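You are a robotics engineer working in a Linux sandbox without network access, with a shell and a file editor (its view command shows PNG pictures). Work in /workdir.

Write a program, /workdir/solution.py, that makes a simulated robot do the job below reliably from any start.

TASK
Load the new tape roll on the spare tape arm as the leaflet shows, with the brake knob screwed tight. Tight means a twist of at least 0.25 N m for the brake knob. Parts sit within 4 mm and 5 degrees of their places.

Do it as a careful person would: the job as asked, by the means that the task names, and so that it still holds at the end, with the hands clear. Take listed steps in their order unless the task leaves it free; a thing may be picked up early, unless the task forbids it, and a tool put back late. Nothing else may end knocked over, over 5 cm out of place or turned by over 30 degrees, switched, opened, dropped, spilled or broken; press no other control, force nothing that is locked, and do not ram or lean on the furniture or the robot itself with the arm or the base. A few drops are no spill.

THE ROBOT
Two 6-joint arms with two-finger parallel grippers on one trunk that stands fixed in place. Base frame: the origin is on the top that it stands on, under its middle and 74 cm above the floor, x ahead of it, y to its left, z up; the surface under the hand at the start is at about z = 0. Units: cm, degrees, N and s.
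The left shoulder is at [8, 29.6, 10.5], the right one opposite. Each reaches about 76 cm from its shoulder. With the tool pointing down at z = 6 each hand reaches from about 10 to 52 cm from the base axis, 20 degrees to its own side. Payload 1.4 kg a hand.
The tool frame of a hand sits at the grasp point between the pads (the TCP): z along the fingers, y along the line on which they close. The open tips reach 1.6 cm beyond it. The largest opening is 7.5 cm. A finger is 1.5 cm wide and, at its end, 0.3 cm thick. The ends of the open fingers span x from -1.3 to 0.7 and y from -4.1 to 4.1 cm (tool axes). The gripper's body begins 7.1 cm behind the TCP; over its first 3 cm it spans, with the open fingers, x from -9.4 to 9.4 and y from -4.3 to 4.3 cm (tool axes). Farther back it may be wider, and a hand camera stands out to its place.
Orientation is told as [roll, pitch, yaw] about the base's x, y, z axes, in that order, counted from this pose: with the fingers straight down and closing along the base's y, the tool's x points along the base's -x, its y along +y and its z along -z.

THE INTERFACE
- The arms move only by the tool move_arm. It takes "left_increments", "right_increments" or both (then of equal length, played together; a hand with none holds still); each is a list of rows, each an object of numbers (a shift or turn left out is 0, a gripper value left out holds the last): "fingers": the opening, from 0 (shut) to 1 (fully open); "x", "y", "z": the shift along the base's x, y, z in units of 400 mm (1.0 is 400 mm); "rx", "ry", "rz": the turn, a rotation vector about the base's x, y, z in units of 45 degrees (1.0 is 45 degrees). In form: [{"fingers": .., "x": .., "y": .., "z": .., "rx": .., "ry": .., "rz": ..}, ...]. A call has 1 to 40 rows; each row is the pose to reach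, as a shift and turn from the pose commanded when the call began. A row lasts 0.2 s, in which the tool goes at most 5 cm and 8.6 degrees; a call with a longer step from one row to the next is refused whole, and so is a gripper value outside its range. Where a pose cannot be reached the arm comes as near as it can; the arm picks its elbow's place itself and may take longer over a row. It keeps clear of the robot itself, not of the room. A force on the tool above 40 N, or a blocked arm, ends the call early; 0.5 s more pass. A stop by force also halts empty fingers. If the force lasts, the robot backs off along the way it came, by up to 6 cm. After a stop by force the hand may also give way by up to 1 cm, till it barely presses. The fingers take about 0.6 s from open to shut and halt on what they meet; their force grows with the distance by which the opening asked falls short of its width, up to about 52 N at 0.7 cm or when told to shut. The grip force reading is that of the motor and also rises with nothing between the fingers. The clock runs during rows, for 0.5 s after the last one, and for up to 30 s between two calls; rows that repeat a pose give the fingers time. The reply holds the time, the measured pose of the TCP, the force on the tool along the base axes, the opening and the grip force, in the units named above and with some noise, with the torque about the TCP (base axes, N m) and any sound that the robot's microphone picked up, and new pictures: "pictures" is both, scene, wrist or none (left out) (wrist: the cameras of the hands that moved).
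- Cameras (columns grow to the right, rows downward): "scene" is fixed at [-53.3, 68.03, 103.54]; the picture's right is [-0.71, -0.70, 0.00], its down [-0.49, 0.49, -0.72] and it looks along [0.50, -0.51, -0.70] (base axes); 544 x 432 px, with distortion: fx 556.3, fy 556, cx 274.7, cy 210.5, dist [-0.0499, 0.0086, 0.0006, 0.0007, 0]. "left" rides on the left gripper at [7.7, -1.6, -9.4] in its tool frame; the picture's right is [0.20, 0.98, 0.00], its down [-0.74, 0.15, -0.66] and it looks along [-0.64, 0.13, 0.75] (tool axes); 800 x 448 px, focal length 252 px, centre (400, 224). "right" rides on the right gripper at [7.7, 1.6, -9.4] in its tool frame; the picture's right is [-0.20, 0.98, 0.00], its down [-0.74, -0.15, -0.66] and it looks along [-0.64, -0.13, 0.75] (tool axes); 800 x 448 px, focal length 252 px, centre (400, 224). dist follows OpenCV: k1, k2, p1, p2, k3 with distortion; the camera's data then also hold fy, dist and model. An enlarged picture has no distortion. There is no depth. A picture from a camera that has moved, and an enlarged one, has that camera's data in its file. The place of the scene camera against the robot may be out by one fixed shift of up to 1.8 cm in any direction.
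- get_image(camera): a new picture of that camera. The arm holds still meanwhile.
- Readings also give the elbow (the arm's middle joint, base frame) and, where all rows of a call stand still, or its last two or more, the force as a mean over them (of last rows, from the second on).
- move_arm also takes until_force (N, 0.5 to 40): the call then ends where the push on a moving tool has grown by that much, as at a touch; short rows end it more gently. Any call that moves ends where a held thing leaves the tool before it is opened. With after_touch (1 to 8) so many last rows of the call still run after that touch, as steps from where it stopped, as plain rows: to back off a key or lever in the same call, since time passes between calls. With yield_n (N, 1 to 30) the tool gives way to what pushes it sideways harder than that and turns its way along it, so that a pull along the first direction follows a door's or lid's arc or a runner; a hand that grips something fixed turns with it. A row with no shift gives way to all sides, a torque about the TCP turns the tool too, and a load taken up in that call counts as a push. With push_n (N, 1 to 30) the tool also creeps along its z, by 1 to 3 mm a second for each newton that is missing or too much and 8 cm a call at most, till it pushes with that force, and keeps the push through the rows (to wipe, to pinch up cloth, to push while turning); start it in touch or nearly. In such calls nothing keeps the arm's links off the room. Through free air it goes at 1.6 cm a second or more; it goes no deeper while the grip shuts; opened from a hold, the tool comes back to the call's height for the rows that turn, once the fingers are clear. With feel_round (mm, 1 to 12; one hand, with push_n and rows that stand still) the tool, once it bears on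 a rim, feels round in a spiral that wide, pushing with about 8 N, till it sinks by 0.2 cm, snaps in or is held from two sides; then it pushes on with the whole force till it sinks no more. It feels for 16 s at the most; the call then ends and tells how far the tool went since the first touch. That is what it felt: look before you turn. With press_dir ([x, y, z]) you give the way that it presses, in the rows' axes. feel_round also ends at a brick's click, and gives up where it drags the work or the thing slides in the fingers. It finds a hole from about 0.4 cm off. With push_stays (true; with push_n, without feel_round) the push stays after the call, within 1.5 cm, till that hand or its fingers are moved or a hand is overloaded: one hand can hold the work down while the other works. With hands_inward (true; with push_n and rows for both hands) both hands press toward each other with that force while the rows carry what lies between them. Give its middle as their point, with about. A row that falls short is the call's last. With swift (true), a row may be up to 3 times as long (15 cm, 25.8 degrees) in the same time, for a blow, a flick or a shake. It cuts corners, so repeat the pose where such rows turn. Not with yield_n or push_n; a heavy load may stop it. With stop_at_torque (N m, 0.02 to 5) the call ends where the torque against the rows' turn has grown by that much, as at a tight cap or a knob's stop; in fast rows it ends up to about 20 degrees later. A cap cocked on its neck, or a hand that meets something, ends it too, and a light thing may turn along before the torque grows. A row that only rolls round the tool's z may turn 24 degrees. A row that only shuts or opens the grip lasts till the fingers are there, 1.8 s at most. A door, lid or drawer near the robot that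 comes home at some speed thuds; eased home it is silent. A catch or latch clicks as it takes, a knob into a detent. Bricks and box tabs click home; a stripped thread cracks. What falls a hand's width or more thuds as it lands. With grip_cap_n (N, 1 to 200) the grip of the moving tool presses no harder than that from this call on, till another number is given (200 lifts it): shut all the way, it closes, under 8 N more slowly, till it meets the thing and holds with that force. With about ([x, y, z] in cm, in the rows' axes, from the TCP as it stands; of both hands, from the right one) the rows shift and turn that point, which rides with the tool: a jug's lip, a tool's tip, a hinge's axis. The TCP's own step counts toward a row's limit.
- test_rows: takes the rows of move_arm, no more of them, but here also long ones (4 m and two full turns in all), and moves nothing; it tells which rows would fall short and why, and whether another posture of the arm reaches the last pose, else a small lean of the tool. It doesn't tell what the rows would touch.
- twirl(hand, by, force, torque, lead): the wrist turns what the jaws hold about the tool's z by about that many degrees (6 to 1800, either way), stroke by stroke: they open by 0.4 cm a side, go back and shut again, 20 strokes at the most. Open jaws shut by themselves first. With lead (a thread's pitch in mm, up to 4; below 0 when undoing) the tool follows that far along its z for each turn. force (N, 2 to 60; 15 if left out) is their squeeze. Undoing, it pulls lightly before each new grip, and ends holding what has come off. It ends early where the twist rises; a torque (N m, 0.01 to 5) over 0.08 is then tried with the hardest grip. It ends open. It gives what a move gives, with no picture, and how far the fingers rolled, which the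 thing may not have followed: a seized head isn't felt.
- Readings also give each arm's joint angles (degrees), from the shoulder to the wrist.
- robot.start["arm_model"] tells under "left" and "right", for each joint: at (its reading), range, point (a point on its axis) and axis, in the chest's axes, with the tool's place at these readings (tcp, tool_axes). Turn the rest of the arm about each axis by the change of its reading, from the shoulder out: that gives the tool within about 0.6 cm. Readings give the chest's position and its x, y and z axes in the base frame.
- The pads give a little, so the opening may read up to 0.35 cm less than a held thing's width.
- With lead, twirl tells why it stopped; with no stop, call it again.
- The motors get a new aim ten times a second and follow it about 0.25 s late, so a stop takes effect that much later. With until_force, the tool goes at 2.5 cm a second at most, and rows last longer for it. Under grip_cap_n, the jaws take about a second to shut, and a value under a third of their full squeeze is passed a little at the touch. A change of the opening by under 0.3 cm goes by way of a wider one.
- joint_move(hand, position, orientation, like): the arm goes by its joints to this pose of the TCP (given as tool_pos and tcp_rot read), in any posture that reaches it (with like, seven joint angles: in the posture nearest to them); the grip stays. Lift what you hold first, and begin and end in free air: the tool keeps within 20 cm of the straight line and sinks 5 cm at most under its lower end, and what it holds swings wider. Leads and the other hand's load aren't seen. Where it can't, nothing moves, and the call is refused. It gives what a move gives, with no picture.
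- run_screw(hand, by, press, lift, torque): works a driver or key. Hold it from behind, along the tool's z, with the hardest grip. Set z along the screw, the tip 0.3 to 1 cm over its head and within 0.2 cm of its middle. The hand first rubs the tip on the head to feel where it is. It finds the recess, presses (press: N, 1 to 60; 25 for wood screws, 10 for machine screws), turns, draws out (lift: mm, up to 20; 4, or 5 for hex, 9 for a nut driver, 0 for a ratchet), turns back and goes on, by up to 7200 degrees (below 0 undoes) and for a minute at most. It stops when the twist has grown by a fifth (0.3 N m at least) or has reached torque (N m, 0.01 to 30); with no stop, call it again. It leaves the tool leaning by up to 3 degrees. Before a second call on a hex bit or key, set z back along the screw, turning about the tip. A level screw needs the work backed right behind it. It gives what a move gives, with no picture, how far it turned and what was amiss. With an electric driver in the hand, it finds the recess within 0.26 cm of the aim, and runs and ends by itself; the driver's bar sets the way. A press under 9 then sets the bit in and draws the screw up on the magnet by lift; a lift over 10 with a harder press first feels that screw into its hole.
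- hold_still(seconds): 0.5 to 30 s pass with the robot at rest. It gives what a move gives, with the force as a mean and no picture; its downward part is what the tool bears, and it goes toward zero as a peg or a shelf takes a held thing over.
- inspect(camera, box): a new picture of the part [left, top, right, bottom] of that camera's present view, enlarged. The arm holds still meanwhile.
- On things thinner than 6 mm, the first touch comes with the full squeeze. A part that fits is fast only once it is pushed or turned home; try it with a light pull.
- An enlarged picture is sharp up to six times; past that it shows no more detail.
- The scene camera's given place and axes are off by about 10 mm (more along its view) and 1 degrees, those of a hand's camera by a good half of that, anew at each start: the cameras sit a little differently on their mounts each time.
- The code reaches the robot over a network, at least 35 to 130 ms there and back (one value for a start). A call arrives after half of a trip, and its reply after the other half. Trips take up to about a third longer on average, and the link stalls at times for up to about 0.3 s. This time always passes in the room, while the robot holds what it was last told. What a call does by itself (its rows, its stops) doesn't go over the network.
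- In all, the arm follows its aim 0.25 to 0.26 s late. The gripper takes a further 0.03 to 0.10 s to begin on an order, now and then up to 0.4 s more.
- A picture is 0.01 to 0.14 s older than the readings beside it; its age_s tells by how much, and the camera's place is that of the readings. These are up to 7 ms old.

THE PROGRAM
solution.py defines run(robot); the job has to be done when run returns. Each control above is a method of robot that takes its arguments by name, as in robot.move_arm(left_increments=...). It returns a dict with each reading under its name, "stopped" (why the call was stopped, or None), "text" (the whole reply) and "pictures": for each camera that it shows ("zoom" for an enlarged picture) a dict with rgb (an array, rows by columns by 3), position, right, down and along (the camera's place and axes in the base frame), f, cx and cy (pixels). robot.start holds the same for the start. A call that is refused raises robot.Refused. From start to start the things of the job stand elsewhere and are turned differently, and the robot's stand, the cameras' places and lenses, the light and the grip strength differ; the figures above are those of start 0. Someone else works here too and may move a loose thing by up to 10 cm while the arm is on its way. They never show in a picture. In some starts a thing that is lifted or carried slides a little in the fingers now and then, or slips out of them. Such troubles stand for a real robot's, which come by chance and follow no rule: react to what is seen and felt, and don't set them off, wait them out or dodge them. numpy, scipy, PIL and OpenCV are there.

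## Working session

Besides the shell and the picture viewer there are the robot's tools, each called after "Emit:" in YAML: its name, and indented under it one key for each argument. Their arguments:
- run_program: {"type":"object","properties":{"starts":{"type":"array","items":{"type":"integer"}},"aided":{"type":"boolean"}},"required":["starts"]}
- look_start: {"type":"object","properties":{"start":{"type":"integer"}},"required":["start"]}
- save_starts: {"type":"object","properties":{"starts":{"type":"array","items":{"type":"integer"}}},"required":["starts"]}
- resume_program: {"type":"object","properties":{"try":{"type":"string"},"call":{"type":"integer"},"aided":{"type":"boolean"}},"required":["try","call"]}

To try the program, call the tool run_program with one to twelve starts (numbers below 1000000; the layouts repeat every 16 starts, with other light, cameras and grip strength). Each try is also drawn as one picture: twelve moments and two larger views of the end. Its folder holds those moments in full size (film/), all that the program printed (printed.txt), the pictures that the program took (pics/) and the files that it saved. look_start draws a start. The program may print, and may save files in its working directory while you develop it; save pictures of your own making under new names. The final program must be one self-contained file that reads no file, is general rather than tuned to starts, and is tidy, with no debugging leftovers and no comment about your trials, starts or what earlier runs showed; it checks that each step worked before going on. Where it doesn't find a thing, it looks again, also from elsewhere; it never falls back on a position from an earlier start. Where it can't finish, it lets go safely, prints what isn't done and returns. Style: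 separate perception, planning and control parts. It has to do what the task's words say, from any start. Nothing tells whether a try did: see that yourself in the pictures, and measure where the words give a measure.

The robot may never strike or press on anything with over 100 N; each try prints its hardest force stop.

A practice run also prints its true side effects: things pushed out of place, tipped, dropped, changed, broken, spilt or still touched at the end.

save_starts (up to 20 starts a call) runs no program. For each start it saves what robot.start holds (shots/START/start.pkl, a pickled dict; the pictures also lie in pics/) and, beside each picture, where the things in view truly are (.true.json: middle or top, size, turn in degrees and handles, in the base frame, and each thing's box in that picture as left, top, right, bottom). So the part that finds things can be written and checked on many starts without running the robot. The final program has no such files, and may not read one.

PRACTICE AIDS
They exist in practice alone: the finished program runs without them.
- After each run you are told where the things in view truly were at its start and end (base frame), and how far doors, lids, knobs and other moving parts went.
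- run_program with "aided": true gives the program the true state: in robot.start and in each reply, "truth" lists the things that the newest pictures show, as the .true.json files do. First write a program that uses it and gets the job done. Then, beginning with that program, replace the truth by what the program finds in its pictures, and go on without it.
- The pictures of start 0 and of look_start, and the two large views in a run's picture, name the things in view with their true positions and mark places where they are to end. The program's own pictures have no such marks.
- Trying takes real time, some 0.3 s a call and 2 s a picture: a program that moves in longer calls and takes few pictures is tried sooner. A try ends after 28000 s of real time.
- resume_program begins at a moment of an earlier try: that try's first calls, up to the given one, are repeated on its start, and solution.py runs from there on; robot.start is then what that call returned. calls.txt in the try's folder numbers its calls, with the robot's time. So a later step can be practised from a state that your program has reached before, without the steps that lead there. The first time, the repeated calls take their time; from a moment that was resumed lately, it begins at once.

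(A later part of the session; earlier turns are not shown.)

```bash
cd /workdir; ls -la . dev runs tmp | head -120; cat dev/base.py
```

```text
.:
total 48
drwxr-xr-x  8 agent agent  4096 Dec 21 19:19 .
drwxr-xr-x 22 root  root   4096 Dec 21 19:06 ..
drwxr-xr-x  3 agent agent  4096 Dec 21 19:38 dev
-rw-r--r--  1 agent agent   633 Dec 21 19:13 mont.py
drwxr-xr-x  2 agent agent  4096 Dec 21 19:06 pics
drwxr-xr-x 15 agent agent  4096 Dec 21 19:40 runs
drwxr-xr-x 18 agent agent  4096 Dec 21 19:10 shots
-rw-r--r--  1 agent agent  2053 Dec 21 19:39 solution.py
drwxr-xr-x  3 agent agent  4096 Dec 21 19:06 start0
drwxr-xr-x  2 agent agent 12288 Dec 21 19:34 tmp

dev:
total 52
drwxr-xr-x 3 agent agent 4096 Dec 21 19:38 .
drwxr-xr-x 8 agent agent 4096 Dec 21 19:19 ..
drwxr-xr-x 2 agent agent 4096 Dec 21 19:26 __pycache__
-rw-r--r-- 1 agent agent 3499 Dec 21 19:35 ba.py
-rw-r--r-- 1 agent agent 3529 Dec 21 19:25 base.py
-rw-r--r-- 1 agent agent 2443 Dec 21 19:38 errfit.py
-rw-r--r-- 1 agent agent 2344 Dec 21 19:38 errfit2.py
-rw-r--r-- 1 agent agent 4137 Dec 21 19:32 errmodel.py
-rw-r--r-- 1 agent agent 4223 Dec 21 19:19 measure.py
-rw-r--r-- 1 agent agent 5146 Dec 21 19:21 measure2.py

runs:
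total 60
drwxr-xr-x 15 agent agent 4096 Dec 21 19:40 .
drwxr-xr-x  8 agent agent 4096 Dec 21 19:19 ..
drwxr-xr-x  3 agent agent 4096 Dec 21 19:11 002_start1
drwxr-xr-x  4 agent agent 4096 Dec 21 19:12 003_start7
drwxr-xr-x  4 agent agent 4096 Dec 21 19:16 004_start12
drwxr-xr-x  4 agent agent 4096 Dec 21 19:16 004_start14
drwxr-xr-x  4 agent agent 4096 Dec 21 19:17 004_start15
drwxr-xr-x  4 agent agent 4096 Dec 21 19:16 004_start3
drwxr-xr-x  4 agent agent 4096 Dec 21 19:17 004_start4
drwxr-xr-x  4 agent agent 4096 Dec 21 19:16 004_start5
drwxr-xr-x  4 agent agent 4096 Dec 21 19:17 004_start7
drwxr-xr-x  4 agent agent 4096 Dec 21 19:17 004_start9
drwxr-xr-x  4 agent agent 4096 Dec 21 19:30 005_start15
drwxr-xr-x  4 agent agent 4096 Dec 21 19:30 005_start4
drwxr-xr-x  4 agent agent 4096 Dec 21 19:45 006_start4

tmp:
total 317948
drwxr-xr-x 2 agent agent    12288 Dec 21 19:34 .
drwxr-xr-x 8 agent agent     4096 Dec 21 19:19 ..
-rw-r--r-- 1 agent agent  3565873 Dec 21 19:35 a.png
-rw-r--r-- 1 agent agent  3339173 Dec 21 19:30 b.png
-rw-r--r-- 1 agent agent  1676051 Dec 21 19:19 c.png
-rw-r--r-- 1 agent agent     1705 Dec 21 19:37 e15.txt
-rw-r--r-- 1 agent agent     1702 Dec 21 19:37 e4.txt
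-rw-r--r-- 1 agent agent 64732990 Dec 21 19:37 em_005_start15.pkl
-rw-r--r-- 1 agent agent  1201138 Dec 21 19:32 em_005_start15_left0.png
-rw-r--r-- 1 agent agent  1167027 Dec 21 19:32 em_005_start15_left1.png
-rw-r--r-- 1 agent agent  1198156 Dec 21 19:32 em_005_start15_left10.png
-rw-r--r-- 1 agent agent  1109422 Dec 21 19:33 em_005_start15_left11.png
-rw-r--r-- 1 agent agent  1192029 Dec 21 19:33 em_005_start15_left12.png
-rw-r--r-- 1 agent agent  1110492 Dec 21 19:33 em_005_start15_left13.png
-rw-r--r-- 1 agent agent  1110526 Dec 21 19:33 em_005_start15_left14.png
-rw-r--r-- 1 agent agent  1190945 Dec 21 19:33 em_005_start15_left15.png
-rw-r--r-- 1 agent agent  1028546 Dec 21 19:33 em_005_start15_left16.png
-rw-r--r-- 1 agent agent   998282 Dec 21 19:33 em_005_start15_left17.png
-rw-r--r-- 1 agent agent  1063404 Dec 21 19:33 em_005_start15_left18.png
-rw-r--r-- 1 agent agent  1118256 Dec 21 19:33 em_005_start15_left19.png
-rw-r--r-- 1 agent agent  1064024 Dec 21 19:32 em_005_start15_left2.png
-rw-r--r-- 1 agent agent  1028294 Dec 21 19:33 em_005_start15_left20.png
-rw-r--r-- 1 agent agent  1092480 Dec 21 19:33 em_005_start15_left21.png
-rw-r--r-- 1 agent agent  1155536 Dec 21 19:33 em_005_start15_left22.png
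-rw-r--r-- 1 agent agent  1058836 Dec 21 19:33 em_005_start15_left23.png
-rw-r--r-- 1 agent agent  1199623 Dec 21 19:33 em_005_start15_left24.png
-rw-r--r-- 1 agent agent  1063689 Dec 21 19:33 em_005_start15_left25.png
-rw-r--r-- 1 agent agent  1078619 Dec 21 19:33 em_005_start15_left26.png
-rw-r--r-- 1 agent agent  1088551 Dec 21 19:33 em_005_start15_left27.png
-rw-r--r-- 1 agent agent  1095496 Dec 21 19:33 em_005_start15_left28.png
-rw-r--r-- 1 agent agent  1109582 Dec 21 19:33 em_005_start15_left29.png
-rw-r--r-- 1 agent agent  1061451 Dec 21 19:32 em_005_start15_left3.png
-rw-r--r-- 1 agent agent  1094707 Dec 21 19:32 em_005_start15_left4.png
-rw-r--r-- 1 agent agent  1154843 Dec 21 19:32 em_005_start15_left5.png
-rw-r--r-- 1 agent agent  1130382 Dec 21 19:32 em_005_start15_left6.png
-rw-r--r-- 1 agent agent  1133919 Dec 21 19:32 em_005_start15_left7.png
-rw-r--r-- 1 agent agent  1110536 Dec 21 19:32 em_005_start15_left8.png
-rw-r--r-- 1 agent agent  1035397 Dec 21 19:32 em_005_start15_left9.png
-rw-r--r-- 1 agent agent  1059281 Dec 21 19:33 em_005_start15_right0.png
-rw-r--r-- 1 agent agent  1122210 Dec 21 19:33 em_005_start15_right1.png
-rw-r--r-- 1 agent agent  1104954 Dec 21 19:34 em_005_start15_right10.png
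-rw-r--r-- 1 agent agent  1248289 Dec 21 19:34 em_005_start15_right11.png
-rw-r--r-- 1 agent agent  1105631 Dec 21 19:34 em_005_start15_right12.png
-rw-r--r-- 1 agent agent  1165229 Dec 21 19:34 em_005_start15_right13.png
-rw-r--r-- 1 agent agent  1187886 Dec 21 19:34 em_005_start15_right14.png
-rw-r--r-- 1 agent agent  1155863 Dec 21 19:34 em_005_start15_right15.png
-rw-r--r-- 1 agent agent  1183521 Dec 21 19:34 em_005_start15_right16.png
-rw-r--r-- 1 agent agent  1151151 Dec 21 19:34 em_005_start15_right17.png
-rw-r--r-- 1 agent agent  1099399 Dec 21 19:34 em_005_start15_right18.png
-rw-r--r-- 1 agent agent  1113111 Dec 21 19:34 em_005_start15_right19.png
-rw-r--r-- 1 agent agent  1149332 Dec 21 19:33 em_005_start15_right2.png
-rw-r--r-- 1 agent agent  1198689 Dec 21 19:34 em_005_start15_right20.png
-rw-r--r-- 1 agent agent  1168068 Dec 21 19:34 em_005_start15_right21.png
-rw-r--r-- 1 agent agent  1187627 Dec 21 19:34 em_005_start15_right22.png
-rw-r--r-- 1 agent agent  1117043 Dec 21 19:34 em_005_start15_right23.png
-rw-r--r-- 1 agent agent  1113686 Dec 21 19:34 em_005_start15_right24.png
-rw-r--r-- 1 agent agent  1205199 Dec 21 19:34 em_005_start15_right25.png
-rw-r--r-- 1 agent agent  1104722 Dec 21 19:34 em_005_start15_right26.png
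-rw-r--r-- 1 agent agent  1100267 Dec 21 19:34 em_005_start15_right27.png
-rw-r--r-- 1 agent agent  1196414 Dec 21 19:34 em_005_start15_right28.png
-rw-r--r-- 1 agent agent  1181611 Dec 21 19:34 em_005_start15_right29.png
-rw-r--r-- 1 agent agent  1217739 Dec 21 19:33 em_005_start15_right3.png
-rw-r--r-- 1 agent agent  1156629 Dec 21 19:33 em_005_start15_right4.png
-rw-r--r-- 1 agent agent  1197831 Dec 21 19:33 em_005_start15_right5.png
-rw-r--r-- 1 agent agent  1096187 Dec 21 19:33 em_005_start15_right6.png
-rw-r--r-- 1 agent agent  1233208 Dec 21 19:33 em_005_start15_right7.png
-rw-r--r-- 1 agent agent  1178544 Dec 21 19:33 em_005_start15_right8.png
-rw-r--r-- 1 agent agent  1189724 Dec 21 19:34 em_005_start15_right9.png
-rw-r--r-- 1 agent agent 64729790 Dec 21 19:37 em_005_start4.pkl
-rw-r--r-- 1 agent agent  1203986 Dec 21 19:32 em_005_start4_left0.png
-rw-r--r-- 1 agent agent  1238896 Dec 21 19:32 em_005_start4_left1.png
-rw-r--r-- 1 agent agent  1165877 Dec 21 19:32 em_005_start4_left10.png
-rw-r--r-- 1 agent agent  1144197 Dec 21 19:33 em_005_start4_left11.png
-rw-r--r-- 1 agent agent  1181538 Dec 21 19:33 em_005_start4_left12.png
import numpy as np, pickle
from scipy.spatial.transform import Rotation as Ro
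from scipy.optimize import least_squares
np.set_printoptions(precision=2,suppress=True,linewidth=170)
DOWN=np.diag([-1.,1,-1])
def rot(v): return Ro.from_rotvec(v).as_matrix()
def rv(R): return Ro.from_matrix(R).as_rotvec()
def tool(az,tilt,roll=0): return Ro.from_euler('ZYZ',[az,-tilt,roll],degrees=True).as_matrix()@DOWN
class Kin:
    def __init__(s,start,h):
        m=start['arm_model'][h];k=[0,1,3,4,5,6];c=np.array([0,0,10.5])
        s.q0=np.array(m['at'])[k];s.P=np.array(m['point'])[k]+c;s.A=np.array(m['axis'])[k];s.A/=np.linalg.norm(s.A,axis=1)[:,None]
        s.lim=np.array(m['range'])[k];s.t=np.array(m['tcp'])+c;s.T=Ro.from_matrix(np.array(m['tool_axes']).T).as_matrix()
    def fk(s,q,full=False):
        R=np.eye(3);p=np.zeros(3);PP=[];AA=[]
        rs=rot(s.A*np.radians(q-s.q0)[:,None])
        for k in range(6):
            PP.append(R@s.P[k]+p);AA.append(R@s.A[k]);r=rs[k]
            p=p+R@(s.P[k]-r@s.P[k]);R=R@r
        return (R@s.t+p,R@s.T,np.array(PP),np.array(AA)) if full else (R@s.t+p,R@s.T)
    def ik(s,p,R,q=None,m=1):
        q=np.array([0,10,90,70,90,0.]) if q is None else np.array(q,float)
        for i in range(60):
            a,B,P,A=s.fk(q,True);e=np.r_[p-a,rv(R@B.T)*15]
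            if abs(e).max()<1e-3: return q if (q>s.lim[:,0]+m).all() and (q<s.lim[:,1]-m).all() else None
            J=np.r_[np.cross(A,a-P).T,A.T*15];d=np.degrees(np.linalg.solve(J.T@J+np.eye(6)*.3,J.T@e));q=q+d*min(1,25/abs(d).max())
            q[2]=max(q[2],15)
        return None
class Log:
    def __init__(s,robot): s.r=robot;s.log=[('start',{},robot.start)];s.start=robot.start;s.Refused=robot.Refused
    def __getattr__(s,n):
        def f(**k):
            r=getattr(s.r,n)(**k);s.log.append((n,k,r));return r
        return f
    def save(s): pickle.dump(s.log,open('log.pkl','wb'))
def pose(r,h): return np.array(r[h+'_tool_pos']),Ro.from_euler('xyz',r[h+'_tcp_rot'],degrees=True).as_matrix()@DOWN
def joints(r,h): return np.array(r[h+'_joint angles'])[[0,1,3,4,5,6]]
class Arm:
    def __init__(s,robot,h):
        s.robot=robot;s.h=h;s.k=Kin(robot.start,h);s.r=robot.start;s.cmd=pose(s.r,h)
    def play(s,poses,fingers=None,**kw):
        for i in range(0,len(poses),40):
            rows=[]
            for p,R in poses[i:i+40]:
                d=(p-s.cmd[0])/40;w=np.degrees(rv(R@s.cmd[1].T))/45
                row=dict(zip(('x','y','z','rx','ry','rz'),map(float,np.r_[d,w])))
                if fingers is not None: row['fingers']=fingers
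                rows.append(row)
            s.r=s.robot.move_arm(**{s.h+'_increments':rows},**kw);s.cmd=(p,R)
            if s.r['stopped'] or 'out of reach' in s.r['text']: print(s.r['text']);return s.r
        return s.r
    def goq(s,q,**kw):
        q0=s.k.ik(*s.cmd,joints(s.r,s.h),m=-5);n=2
        while True:
            t=np.arange(n+1)/n;t=t*t*(3-2*t);P=[s.k.fk(q0+(q-q0)*u) for u in t]
            if all(np.linalg.norm(a[0]-b[0])<4 and np.linalg.norm(rv(a[1]@b[1].T))<.14 for a,b in zip(P,P[1:])):break
            n+=2
        return s.play(P[1:]+P[-1:]*2,**kw)
    def line(s,p,R=None,step=2.,hold=2,**kw):
        p0,R0=s.cmd;R=R0 if R is None else R;w=rv(R@R0.T);p=np.array(p,float)
        n=int(max(np.linalg.norm(p-p0)/step,np.linalg.norm(w)/.12))+1
        P=[(p0+(p-p0)*i/n,rot(w*i/n)@R0) for i in range(1,n+1)]
        return s.play(P+P[-1:]*hold,**kw)
    def err(s):
        p,R=pose(s.r,s.h);return np.r_[p-s.cmd[0],np.degrees(rv(R@s.cmd[1].T))]
```

```bash
cd /workdir; cat dev/measure.py; cat dev/errmodel.py; cat solution.py; cat mont.py
```

```text
import pickle,glob,numpy as np,cv2,sys
from scipy.spatial.transform import Rotation as Ro
from scipy.optimize import least_squares
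from scipy.ndimage import map_coordinates
from PIL import Image
np.set_printoptions(precision=3,suppress=True,linewidth=150)
D=dict(hf_r=4.75,hf_h=0.3,ht_r=1.25,hb_r=.62,ht_h=6.6, df_r=5.1,df_h=.3,db_r=2.0,dh_r=1.35,db_h=2.0, ro_r=8.0,ri_r=3.8,rc_r=4.1,ro_h=4.8,
 kb_r=1.8,kb_h=.9,k_h=2.3,k_r=2.05,k_a=.28,ki_r=.62,kh_r=.38, w_r=2.0,w_h=2.9,b_h=2.6,s_r=.6,s_h=9.4,t_r=.4,t_h=11.9,bar_w=2.1,bar_l=20.5,
 blk_h=2.0,n_w=2.8,n_f=3.0,p_w=5.0,p_0=7.7,p_1=17.7,rib_r=3.75,rib_t=.3,rib_h=4.7,rib_c=3.7,rib_r2=3.3)
def circ(r,z,n=60):
    a=np.arange(n)*2*np.pi/n
    return np.c_[r*np.cos(a),r*np.sin(a),np.full(n,z)],np.c_[-np.sin(a),np.cos(a),0*a]
def line(a,b,n=16):
    a=np.array(a,float);b=np.array(b,float);t=(np.arange(n)+.5)[:,None]/n*.8+.1
    return a+t*(b-a),np.tile((b-a)/np.linalg.norm(b-a),(n,1))
def sil(r,z0,z1,c,n=12):
    a0=np.arctan2(c[1],c[0]);d=np.arccos(r/np.hypot(c[0],c[1]))
    return [line([r*np.cos(a),r*np.sin(a),z0],[r*np.cos(a),r*np.sin(a),z1],n) for a in (a0+d,a0-d)]
def model(n,d,c):
    if n=='hub':
        E=[circ(d['hf_r'],0),circ(d['hf_r'],d['hf_h']),circ(d['ht_r'],d['ht_h'],30),circ(d['hb_r'],d['ht_h'],20)]+sil(d['ht_r'],4.8,d['ht_h'],c)
        S=[(d['hf_r'],0,0,d['hf_h']),(d['ht_r'],d['hb_r'],0,d['ht_h'])]
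    if n=='disc':
        E=[circ(d['df_r'],0),circ(d['df_r'],d['df_h']),circ(d['db_r'],d['db_h'],40),circ(d['dh_r'],d['db_h'],30)]+sil(d['db_r'],.3,d['db_h'],c)
        S=[(d['df_r'],d['dh_r'],0,d['df_h']),(d['db_r'],d['dh_r'],0,d['db_h'])]
    if n=='roll':
        E=[circ(d['ro_r'],0),circ(d['ro_r'],d['ro_h']),circ(d['ri_r'],d['ro_h']),circ(d['rc_r'],d['ro_h']),circ(d['ri_r'],0)]+sil(d['ro_r'],0,d['ro_h'],c)
        S=[(d['ro_r'],d['ri_r'],0,d['ro_h'])]
    if n=='knob':
        a=np.arange(72)*2*np.pi/72;r=d['k_r']+d['k_a']*np.cos(6*a)
        P=np.c_[r*np.cos(a),r*np.sin(a),np.full(72,d['k_h'])];T=np.roll(P,-1,0)-np.roll(P,1,0)
        E=[circ(d['kb_r'],0,40),circ(d['ki_r'],d['k_h'],20),(P,T)]
        S=[(d['kb_r'],0,0,d['kb_h']),(d['k_r']-d['k_a'],0,d['kb_h'],d['k_h'])]
    if n=='arm':
        h=d['blk_h'];b=d['b_h']
        E=[circ(d['w_r'],d['w_h'],40),circ(d['w_r'],b,40),circ(d['t_r']-.08,d['t_h'],12),circ(d['s_r'],d['s_h']-.1,16),circ(d['s_r'],d['w_h'],16)]+sil(d['s_r'],d['w_h'],d['s_h'],c)+sil(d['t_r'],d['s_h'],d['t_h'],c)
        for s in (1,-1):
            E+=[line([1,s*d['bar_w'],b],[d['bar_l']-1,s*d['bar_w'],b]),line([-d['n_f'],s*d['n_w'],0],[d['p_0'],s*d['n_w'],0]),line([-d['n_f'],s*d['n_w'],h],[d['p_0'],s*d['n_w'],h]),
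              line([d['p_0'],s*d['p_w'],h],[d['p_1'],s*d['p_w'],h]),line([d['p_0'],s*d['p_w'],0],[d['p_1'],s*d['p_w'],0])]
            for z in (0,h):
              E+=[line([d['p_0'],s*d['n_w'],z],[d['p_0'],s*d['p_w'],z],5),line([d['p_1'],s*d['n_w'],z],[d['p_1'],s*d['p_w'],z],5)]
        E+=[line([-d['n_f'],-d['n_w'],z],[-d['n_f'],d['n_w'],z],8) for z in (0,h)]+[line([d['bar_l'],-1,b],[d['bar_l'],1,b],5)]
        S=[(d['w_r'],0,b,d['w_h']),(d['s_r'],0,b,d['s_h']),(d['t_r']-.08,0,b,d['t_h']),(-d['n_f'],d['p_0']+1,d['n_w'],0,h),(d['p_0'],d['p_1'],d['p_w'],0,h),(0,d['bar_l'],d['bar_w'],h,b)]
    return np.vstack([e[0] for e in E]),np.vstack([e[1] for e in E]),S
def hidden(P,c,S,e=.02):
    V=c-P;H=np.zeros(len(P),bool)
    for s in S:
        ta=(s[-2]+e-P[:,2])/V[:,2];tb=(s[-1]-e-P[:,2])/V[:,2]
        t0=np.maximum(np.minimum(ta,tb),0);t1=np.minimum(np.maximum(ta,tb),1)
        if len(s)==4:
            t=np.clip(-(P[:,:2]*V[:,:2]).sum(1)/(V[:,:2]**2).sum(1),t0,t1)
            rr=lambda t:np.hypot(*(P[:,:2]+t[:,None]*V[:,:2]).T)
            H|=(t1>t0)&(rr(t)<s[0]-e)&(np.maximum(rr(t0),rr(t1))>s[1]+e)
        else:
            for k,lo,hi in ((0,s[0]+e,s[1]-e),(1,-s[2]+e,s[2]-e)):
                ta=(lo-P[:,k])/V[:,k];tb=(hi-P[:,k])/V[:,k]
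                t0=np.maximum(t0,np.minimum(ta,tb));t1=np.minimum(t1,np.maximum(ta,tb))
            H|=t1>t0
    return H
def proj(c,R,p,X):
    Y=(X-p)@R
    return np.c_[c['cx']+c['f']*Y[:,0]/Y[:,2],c['cy']+c['f']*Y[:,1]/Y[:,2]]
def camR(c):
    R=np.array([c['right'],c['down'],c['along']]).T;u,s,v=np.linalg.svd(R);return u@v
import sys
from base import *
import cv2
from scipy.ndimage import map_coordinates
import measure as M
from measure import proj,camR,hidden
from PIL import Image
D=M.D;D.update(hf_r=4.8,hf_h=.3,ht_r=1.3,hb_r=.64,df_r=5.2,db_r=2.1,dh_r=1.37,ro_r=8.05,rc_r=3.8,k_r=2.0,k_a=-.28,ki_r=.7,w_h=3.3,b_h=3.0,s_h=9.9,t_h=12.3,bar_l=20,blk_h=2.2,n_w=3.0,n_f=2.8,p_w=5.5,p_0=8,p_1=17.5)
def search(g,uv,n,L):
    s=np.arange(-L-1,L+1.01,.5)
    q=uv[:,None]+n[:,None]*s[None,:,None]
    pr=np.stack([map_coordinates(g[...,k],[q[...,1]-.5,q[...,0]-.5],order=1,mode='nearest') for k in range(3)],-1)
    d=np.linalg.norm(pr[:,2:]-pr[:,:-2],axis=2);s=s[1:-1]
    pk=(d[:,1:-1]>=d[:,2:])&(d[:,1:-1]>d[:,:-2])
    sc=pk*np.minimum(d[:,1:-1],50)*np.exp(-.5*(s[1:-1]/L*1.5)**2);j=sc.argmax(1)+1;i=np.arange(len(j))
    a,b,c=d[i,j-1],d[i,j],d[i,j+1]
    return s[j]+.5*np.clip(.5*(a-c)/(a-2*b+c-1e-9),-.5,.5),(b>5)&pk[i,j-1]
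run=sys.argv[1];log=pickle.load(open(f'../runs/{run}/log.pkl','rb'));start=log[0][2]
objs={t['name'].split()[-1]:(np.r_[t['centre'][:2],0],rot([0,0,np.radians(t['yaw'])])) for t in start['truth'] if t['name']!='leaflet'};objs['arm']=(np.array([31.,float(sys.argv[2]),0]),np.eye(3))
out=[]
for h in ('left','right'):
  shots=[r for n,k,r in log[1:] if h in r['pictures']]
  med=np.median([r['pictures'][h]['rgb'].mean(2) for r in shots],0);mask=cv2.dilate(cv2.morphologyEx((med<70).astype(np.uint8),cv2.MORPH_OPEN,np.ones((3,3))),np.ones((9,9)))
  for si,r in enumerate(shots):
    c=r['pictures'][h];R0=camR(c);p0=c['position'];R,p=R0,p0
    img=cv2.GaussianBlur(c['rgb'].astype(np.float32),(0,0),.6)
    def samples(R,p):
        PP=[];TT=[];V=[];N=[]
        for n,(o,Q) in objs.items():
            P,T,S=M.model(n,D,Q.T@(p-o));PP.append(P@Q.T+o);TT.append(T@Q.T);N+=[n]*len(P)
        P=np.vstack(PP);T=np.vstack(TT);v=np.ones(len(P),bool)
        for n,(o,Q) in objs.items():
            v&=~hidden((P-o)@Q,Q.T@(p-o),M.model(n,D,Q.T@(p-o))[2])
        v&=(P-p)@R[:,2]>3;P=P[v];T=T[v];N=np.array(N)[v]
        uv=proj(c,R,p,P);t2=proj(c,R,p,P+T*.01)-uv;nn=t2[:,::-1]*[1,-1];nn/=np.linalg.norm(nn,axis=1)[:,None]
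        return P,uv,nn,N
    def free(uv):
        q=uv.astype(int);m=(q>=2).all(1)&(q<[798,446]).all(1);q[~m]=0;return m&(mask[q[:,1],q[:,0]]==0)
    P,uv,nn,N=samples(R,p);P=P[::2];nn=nn[::2]
    g=cv2.GaussianBlur(np.log(img+20)*50,(0,0),2.0);gx=cv2.Sobel(g,-1,1,0);gy=cv2.Sobel(g,-1,0,1);cands=[]
    rng=np.random.default_rng(0)
    def sc(x):
        uv=proj(c,rot(x[:3])@R0,p0+x[3:],P);m=free(uv);q=uv[m].astype(int)
        a=gx[q[:,1],q[:,0]];b=gy[q[:,1],q[:,0]]
        return (np.minimum(np.linalg.norm(a*nn[m,:1]+b*nn[m,1:],axis=1),80)-np.minimum(np.linalg.norm(a*nn[m,1:]-b*nn[m,:1],axis=1),80)).sum()
    S=np.array([.05]*3+[.8]*3);X=rng.normal(size=(1200,6))*S
    prev=[o for o in out if o[0]==h]
    for o in prev: 
        Rt=pose(r,h)[1];Ro_=pose(o[1],h)[1];X=np.r_[X,[np.r_[Rt@Ro_.T@rv(o[2]@o[4].T),Rt@Ro_.T@(o[3]-o[5])]]]
    for it in range(6):
        f=np.array([sc(x) for x in X]);E=X[np.argsort(-f)[:15]];X=np.r_[E,np.repeat(E,25,0)+rng.normal(size=(375,6))*S*.35*.65**it]
    x=E[0];R=rot(x[:3])@R0;p=p0+x[3:]
    for L in (6,4,3,2,2,1.5,1.5):
        P,uv,nn,N=samples(R,p);s,ok=search(img,uv,nn,L);v=free(uv);m=ok&v;q=(uv+nn*s[:,None])[m]
        f=lambda x:np.r_[((proj(c,rot(x[:3])@R,p+x[3:],P[m])-q)*nn[m]).sum(1)/(L/3),(p+x[3:]-p0)/2]
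        z=least_squares(f,np.zeros(6),loss='cauchy',x_scale=[.01]*3+[.3]*3);R=rot(z.x[:3])@R;p=p+z.x[3:]
    cov=np.linalg.inv(z.jac.T@z.jac)*9
    Rt=pose(r,h)[1]
    print(h,si,joints(r,h),'dw',np.degrees(rv(R@R0.T)),'dp',p-p0,'tool',np.degrees(Rt.T@rv(R@R0.T)),m.sum(),round(m.sum()/v.sum(),2),round(np.median(abs(s[m])),2),np.degrees(np.sqrt(np.diag(cov)[:3].max())).round(2))
    out.append((h,r,R,p,R0,p0,cov,m.sum()/v.sum()))
    im=cv2.resize(c['rgb'],None,fx=2,fy=2,interpolation=cv2.INTER_CUBIC)
    for q,o in zip(uv[v],ok[v]): cv2.circle(im,tuple((q*2*8-4).astype(int)),8,(0,255,0) if o else (255,0,255),-1,cv2.LINE_AA,3)
    Image.fromarray(im).save(f'../tmp/em_{run}_{h}{si}.png')
pickle.dump(out,open(f'../tmp/em_{run}.pkl','wb'))
import sys;sys.path.insert(0,'/workdir/dev')
from base import *
def run(robot):
    robot=Log(robot)
    try: go(robot)
    finally: robot.save()
def go(robot):
    A={h:Arm(robot,h) for h in ('left','right')}
    park=np.array([-20,-25,85,80,90,0.])
    for h,a in A.items():
        a.line(a.cmd[0]+[-6,0,8],tool(0,15));a.goq(park)
    a=A['right'];q0=np.array([50,8,78,76,90,0.]);a.goq(q0)
    for j in range(6):
        out=[]
        for d in [.3,.6,.9,1.2,1.5,1.8,2.1,2.4,2.1,1.8,1.5,1.2,.9,.6,.3,0,-.3,-.6,-.9,-1.2,0]:
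            q=q0.copy();q[j]+=d;a.play([a.k.fk(q)])
            m=a.k.ik(*pose(a.r,'right'),q);out.append((d,round(m[j]-q0[j],2)))
        print(j,' '.join(f'{d}:{m}' for d,m in out),m-q0)
    for s in (1,1,3,10):
        r=robot.hold_still(seconds=s);print(r['time_s'],pose(r,'right')[0],joints(r,'right'),r['right_mean force'])
    for j in range(6):
        out=[]
        for d in (4,-4,4,0,-4,0):
            q=q0.copy();q[j]+=d;a.play([a.k.fk(q)]);m=a.k.ik(*pose(a.r,'right'),q)
            r=robot.hold_still(seconds=1);m2=a.k.ik(*pose(r,'right'),q);out.append(f'{d}:{m[j]-q[j]:.2f},{m2[j]-q[j]:.2f}')
        print(j,*out)
    for A0 in (2.0,1.6,1.6,1.6):
        a.play([a.k.fk(q0+rng) for rng in np.repeat([A0*(-1)**i*(1-i/10)*np.array([.5,1,1,.7,.7,.7]) for i in range(11)],2,0)]);print('dither',a.k.ik(*pose(a.r,'right'),q0)-q0,a.err())
        a.goq(q0+np.random.uniform(-4,4,6))
    a.goq(np.array([0,-5,68,83,52,112.]))
    for f in (1,.5,.2,0):
        a.play([a.cmd]*4,fingers=f,pictures='wrist');print(a.r['right_finger_gap'],a.r['right_grip_force'])
        r=robot.inspect(camera='right',box=[280,140,520,274])
        print({k:(v if k!='rgb' else v.shape) for k,v in r['pictures']['zoom'].items()},r['text'])
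    r=robot.inspect(camera='right',box=[300,140,400,274]);print({k:(v if k!='rgb' else v.shape) for k,v in r['pictures']['zoom'].items()},r['text'])
    r=robot.inspect(camera='right',box=[-30,-20,100,50]);print({k:(v if k!='rgb' else v.shape) for k,v in r['pictures']['zoom'].items()},r['text'])
import sys
from PIL import Image, ImageDraw
def mont(files, out, cols=3, w=None):
    ims=[Image.open(f).convert('RGB') for f in files]
    if w: ims=[i.resize((w,int(i.height*w/i.width)),Image.LANCZOS) for i in ims]
    W=max(i.width for i in ims);H=max(i.height for i in ims)
    rows=(len(ims)+cols-1)//cols
    m=Image.new('RGB',(W*cols,H*rows))
    for k,i in enumerate(ims):
        ImageDraw.Draw(i).text((3,3),'/'.join(files[k].split('/')[-3:]),fill=(0,255,255))
        m.paste(i,((k%cols)*W,(k//cols)*H))
    m.save(out)
if __name__=='__main__':
    mont(sys.argv[4:],sys.argv[1],int(sys.argv[2]),int(sys.argv[3]) or None)
```

View /workdir/start0/pics/000_scene.png

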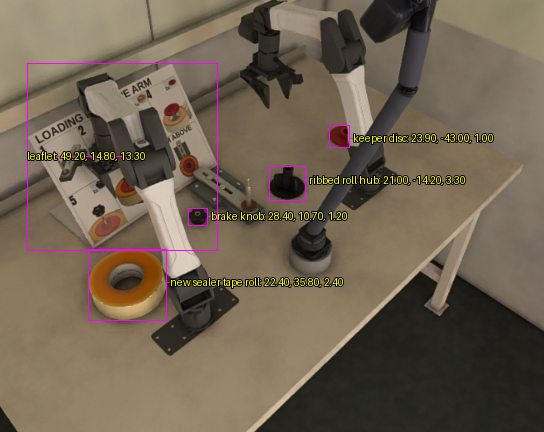

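```bash
cd /workdir; rm -f tmp/em_*_left*.png tmp/em_*_right*.png; ls runs/002_start1 runs/002_start1/* runs/003_start7/pics | head -60; cat runs/006_start4/printed.txt | head -40; ls tmp; df -h /workdir | tail -1
```

```text
runs/002_start1:
pics

runs/002_start1/pics:
000_left.json
000_left.png
000_right.json
000_right.png
000_scene.json
000_scene.png

runs/003_start7/pics:
000_left.json
000_left.png
000_right.json
000_right.png
000_scene.json
000_scene.png
001_zoom.json
001_zoom.png
002_zoom.json
002_zoom.png
003_zoom.json
003_zoom.png
004_zoom.json
004_zoom.png
005_zoom.json
005_zoom.png
006_zoom.json
006_zoom.png
007_zoom.json
007_zoom.png
008_zoom.json
008_zoom.png
009_zoom.json
009_zoom.png
010_zoom.json
010_zoom.png
011_right.json
011_right.png
012_left.json
012_left.png
0 0.3:-0.07 0.6:0.46 0.9:0.54 1.2:0.74 1.5:1.09 1.8:1.52 2.1:1.7 2.4:1.92 2.1:1.98 1.8:1.89 1.5:1.68 1.2:1.6 0.9:1.33 0.6:1.01 0.3:0.72 0:0.28 -0.3:-0.18 -0.6:-0.45 -0.9:-0.7 -1.2:-1.18 0:-0.39 [-0.39 -0.2   0.14  0.06 -0.03 -0.09]
1 0.3:-0.22 0.6:-0.12 0.9:0.03 1.2:1.01 1.5:0.91 1.8:1.31 2.1:1.72 2.4:1.99 2.1:1.97 1.8:1.88 1.5:1.88 1.2:1.83 0.9:1.83 0.6:1.36 0.3:1.47 0:1.01 -0.3:0.38 -0.6:0.36 -0.9:-0.32 -1.2:-0.32 0:-0.32 [ 0.09 -0.32  0.12 -0.1   0.12  0.08]
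2 0.3:0.17 0.6:0.31 0.9:0.32 1.2:1.07 1.5:1.21 1.8:1.64 2.1:2.23 2.4:2.34 2.1:2.31 1.8:2.33 1.5:2.0 1.2:1.51 0.9:0.87 0.6:0.56 0.3:0.51 0:0.16 -0.3:0.02 -0.6:-0.71 -0.9:-0.77 -1.2:-0.86 0:-0.37 [ 0.09 -0.01 -0.37  0.09  0.13  0.09]
3 0.3:0.22 0.6:0.28 0.9:0.41 1.2:0.51 1.5:0.66 1.8:1.2 2.1:1.66 2.4:2.09 2.1:2.12 1.8:2.12 1.5:2.06 1.2:2.06 0.9:1.24 0.6:1.24 0.3:1.22 0:0.25 -0.3:0.13 -0.6:0.24 -0.9:-0.34 -1.2:-0.34 0:-0.29 [ 0.03 -0.01 -0.   -0.29  0.11  0.03]
4 0.3:-0.0 0.6:0.32 0.9:0.49 1.2:0.62 1.5:1.32 1.8:1.32 2.1:1.28 2.4:1.87 2.1:1.79 1.8:1.88 1.5:1.6 1.2:1.6 0.9:1.49 0.6:0.68 0.3:0.68 0:0.73 -0.3:-0.14 -0.6:-0.15 -0.9:-0.14 -1.2:-0.84 0:-0.43 [ 0.01  0.04 -0.05  0.12 -0.43 -0.08]
5 0.3:-0.1 0.6:0.41 0.9:0.47 1.2:0.47 1.5:0.85 1.8:1.46 2.1:1.46 2.4:2.04 2.1:2.0 1.8:2.01 1.5:1.95 1.2:1.61 0.9:1.41 0.6:1.1 0.3:0.97 0:0.38 -0.3:0.19 -0.6:-0.01 -0.9:-0.34 -1.2:-0.55 0:-0.35 [ 0.03  0.05 -0.03  0.07 -0.42 -0.35]
118.8 [27.08 -4.71 20.11] [50.   8.  78.  76.1 89.6 -0.3] [-0.37, -0.72, -1.11]
120.4 [27.08 -4.71 20.12] [50.   8.  78.  76.1 89.6 -0.3] [-0.51, -0.62, -1.11]
124.0 [27.08 -4.7  20.13] [50.   8.  77.9 76.1 89.6 -0.3] [-0.37, -0.83, -1.07]
134.6 [27.09 -4.69 20.15] [50.1  8.1 77.9 76.1 89.6 -0.3] [-0.44, -0.6, -0.9]
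0 4:-0.39,-0.26 -4:0.46,0.36 4:0.34,0.32 0:0.35,0.34 -4:0.46,0.47 0:0.12,0.14
1 4:0.07,0.08 -4:0.65,0.65 4:0.56,0.57 0:0.87,0.85 -4:0.33,0.34 0:-0.96,-0.98
2 4:-0.82,-0.76 -4:-0.32,-0.40 4:-0.57,-0.54 0:0.64,0.62 -4:0.16,0.20 0:-0.52,-0.57
3 4:-0.66,-0.66 -4:0.54,0.52 4:-0.66,-0.55 0:0.68,0.70 -4:0.62,0.59 0:-0.21,-0.21
4 4:-0.34,-0.34 -4:0.41,0.22 4:-0.75,-0.87 0:0.32,0.22 -4:0.45,0.45 0:-0.58,-0.58
5 4:-0.59,-0.54 -4:-0.02,0.07 4:-0.42,-0.50 0:0.02,0.11 -4:0.32,0.32 0:-0.10,-0.24
Traceback (most recent call last):
  File "solution.py", line 5, in run
    try: go(robot)
         ~~^^^^^^^
  File "solution.py", line 28, in go
    a.play([a.k.fk(q0+rng) for rng in np.repeat([A0*(-1)**i*(1-i/10)*np.array([.5,1,1,.7,.7,.7]) for i in range(11)],2,0)]);print('dither',a.k.ik(*pose(a.r,'right'),q0)-q0,a.err())
    ~~~~~~^^^^^^^^^^^^^^^^^^^^^^^^^^^^^^^^^^^^^^^^^^^^^^^^^^^^^^^^^^^^^^^^^^^^^^^^^^^^^^^^^^^^^^^^^^^^^^^^^^^^^^^^^^^^^^^^^
  File "/workdir/dev/base.py", line 49, in play
    s.r=s.robot.move_arm(**{s.h+'_increments':rows},**kw);s.cmd=(p,R)
        ~~~~~~~~~~~~~~~~^^^^^^^^^^^^^^^^^^^^^^^^^^^^^^^^^
  File "/workdir/dev/base.py", line 33, in f
    r=getattr(s.r,n)(**k);s.log.append((n,k,r));return r
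Refused: row 3 steps farther than a row can; nothing moved
a.png
b.png
c.png
e15.txt
e4.txt
em_005_start15.pkl
em_005_start4.pkl
fit_12_0.png
fit_12_1.png
fit_12_2.png
fit_12_3.png
fit_12_4.png
fit_12_5.png
fit_12_6.png
fit_12_7.png
fit_12_8.png
fit_14_0.png
fit_14_1.png
fit_14_2.png
fit_14_3.png
fit_14_4.png
fit_14_5.png
fit_14_6.png
fit_14_7.png
fit_14_8.png
fit_15_0.png
fit_15_1.png
fit_15_2.png
fit_15_3.png
fit_15_4.png
fit_15_5.png
fit_15_6.png
fit_15_7.png
fit_15_8.png
fit_3_0.png
fit_3_1.png
fit_3_2.png
fit_3_3.png
fit_3_4.png
fit_3_5.png
fit_3_6.png
fit_3_7.png
fit_3_8.png
fit_4_0.png
fit_4_1.png
fit_4_2.png
fit_4_3.png
fit_4_4.png
fit_4_5.png
fit_4_6.png
fit_4_7.png
fit_4_8.png
fit_5_0.png
fit_5_1.png
fit_5_2.png
fit_5_3.png
fit_5_4.png
fit_5_5.png
fit_5_6.png
fit_5_7.png
fit_5_8.png
fit_7_0.png
fit_7_1.png
fit_7_2.png
fit_7_3.png
fit_7_4.png
fit_7_5.png
fit_7_6.png
fit_7_7.png
fit_7_8.png
kin0.py
m0.png
m1.png
m2.png
m3.png
s.py
/dev/vda        252G  2.1G   80G   3% /
```

```bash
cd /workdir; rm tmp/fit_*; python mont.py tmp/a.png 3 600 runs/003_start7/pics/00[1-9]_zoom.png; for i in $(seq 0 15); do python - <<EOF
import pickle,json,glob
t={}
for f in glob.glob('shots/$i/pics/*.true.json'):
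    d=json.load(open(f))
    d=d if isinstance(d,list) else d.get('things',d)
    for x in d: t[x['name']]=x
print($i,[(n.split()[-1],[round(v) for v in x['centre'][:2]]) for n,x in sorted(t.items())])
EOF
done
```

```text
0 [('knob', [28, 11]), ('disc', [24, -43]), ('leaflet', [49, 15]), ('roll', [22, 36]), ('hub', [21, -14])]
1 [('knob', [22, -18]), ('disc', [31, -52]), ('leaflet', [52, 10]), ('roll', [18, 5]), ('hub', [24, -31])]
2 [('knob', [34, -22]), ('disc', [6, -14]), ('leaflet', [57, 37]), ('roll', [30, 42]), ('hub', [31, -1])]
3 [('knob', [20, -15]), ('disc', [12, 10]), ('leaflet', [63, 39]), ('roll', [38, 24]), ('hub', [47, -30])]
4 [('knob', [28, -7]), ('disc', [19, -18]), ('leaflet', [62, 19]), ('roll', [34, 36]), ('hub', [33, 16])]
5 [('knob', [31, -20]), ('disc', [34, -34]), ('leaflet', [58, 19]), ('roll', [30, 10]), ('hub', [22, -19])]
6 [('knob', [41, -14]), ('disc', [28, -23]), ('leaflet', [53, 33]), ('roll', [22, 14]), ('hub', [13, -11])]
7 [('knob', [19, -18]), ('disc', [32, -54]), ('leaflet', [55, 7]), ('roll', [27, -2]), ('hub', [32, -40])]
8 [('knob', [40, -22]), ('disc', [24, -26]), ('leaflet', [56, 9]), ('roll', [25, 28]), ('hub', [30, 8])]
9 [('knob', [17, 6]), ('disc', [37, -45]), ('leaflet', [60, 30]), ('roll', [35, 40]), ('hub', [20, -22])]
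10 [('knob', [44, -3]), ('disc', [19, -19]), ('leaflet', [58, 37]), ('roll', [31, 36]), ('hub', [18, -1])]
11 [('knob', [23, -5]), ('disc', [24, -60]), ('leaflet', [49, 10]), ('roll', [25, 17]), ('hub', [18, -36])]
12 [('knob', [24, 27]), ('disc', [18, 10]), ('leaflet', [56, 54]), ('roll', [22, 47]), ('hub', [23, -5])]
13 [('knob', [16, -8]), ('disc', [29, -39]), ('leaflet', [59, 17]), ('roll', [19, 14]), ('hub', [24, -21])]
14 [('knob', [21, -12]), ('disc', [37, -57]), ('leaflet', [60, 12]), ('roll', [33, 7]), ('hub', [30, -35])]
15 [('knob', [20, -6]), ('disc', [28, -34]), ('leaflet', [60, 31]), ('roll', [32, 27]), ('hub', [21, 10])]
```

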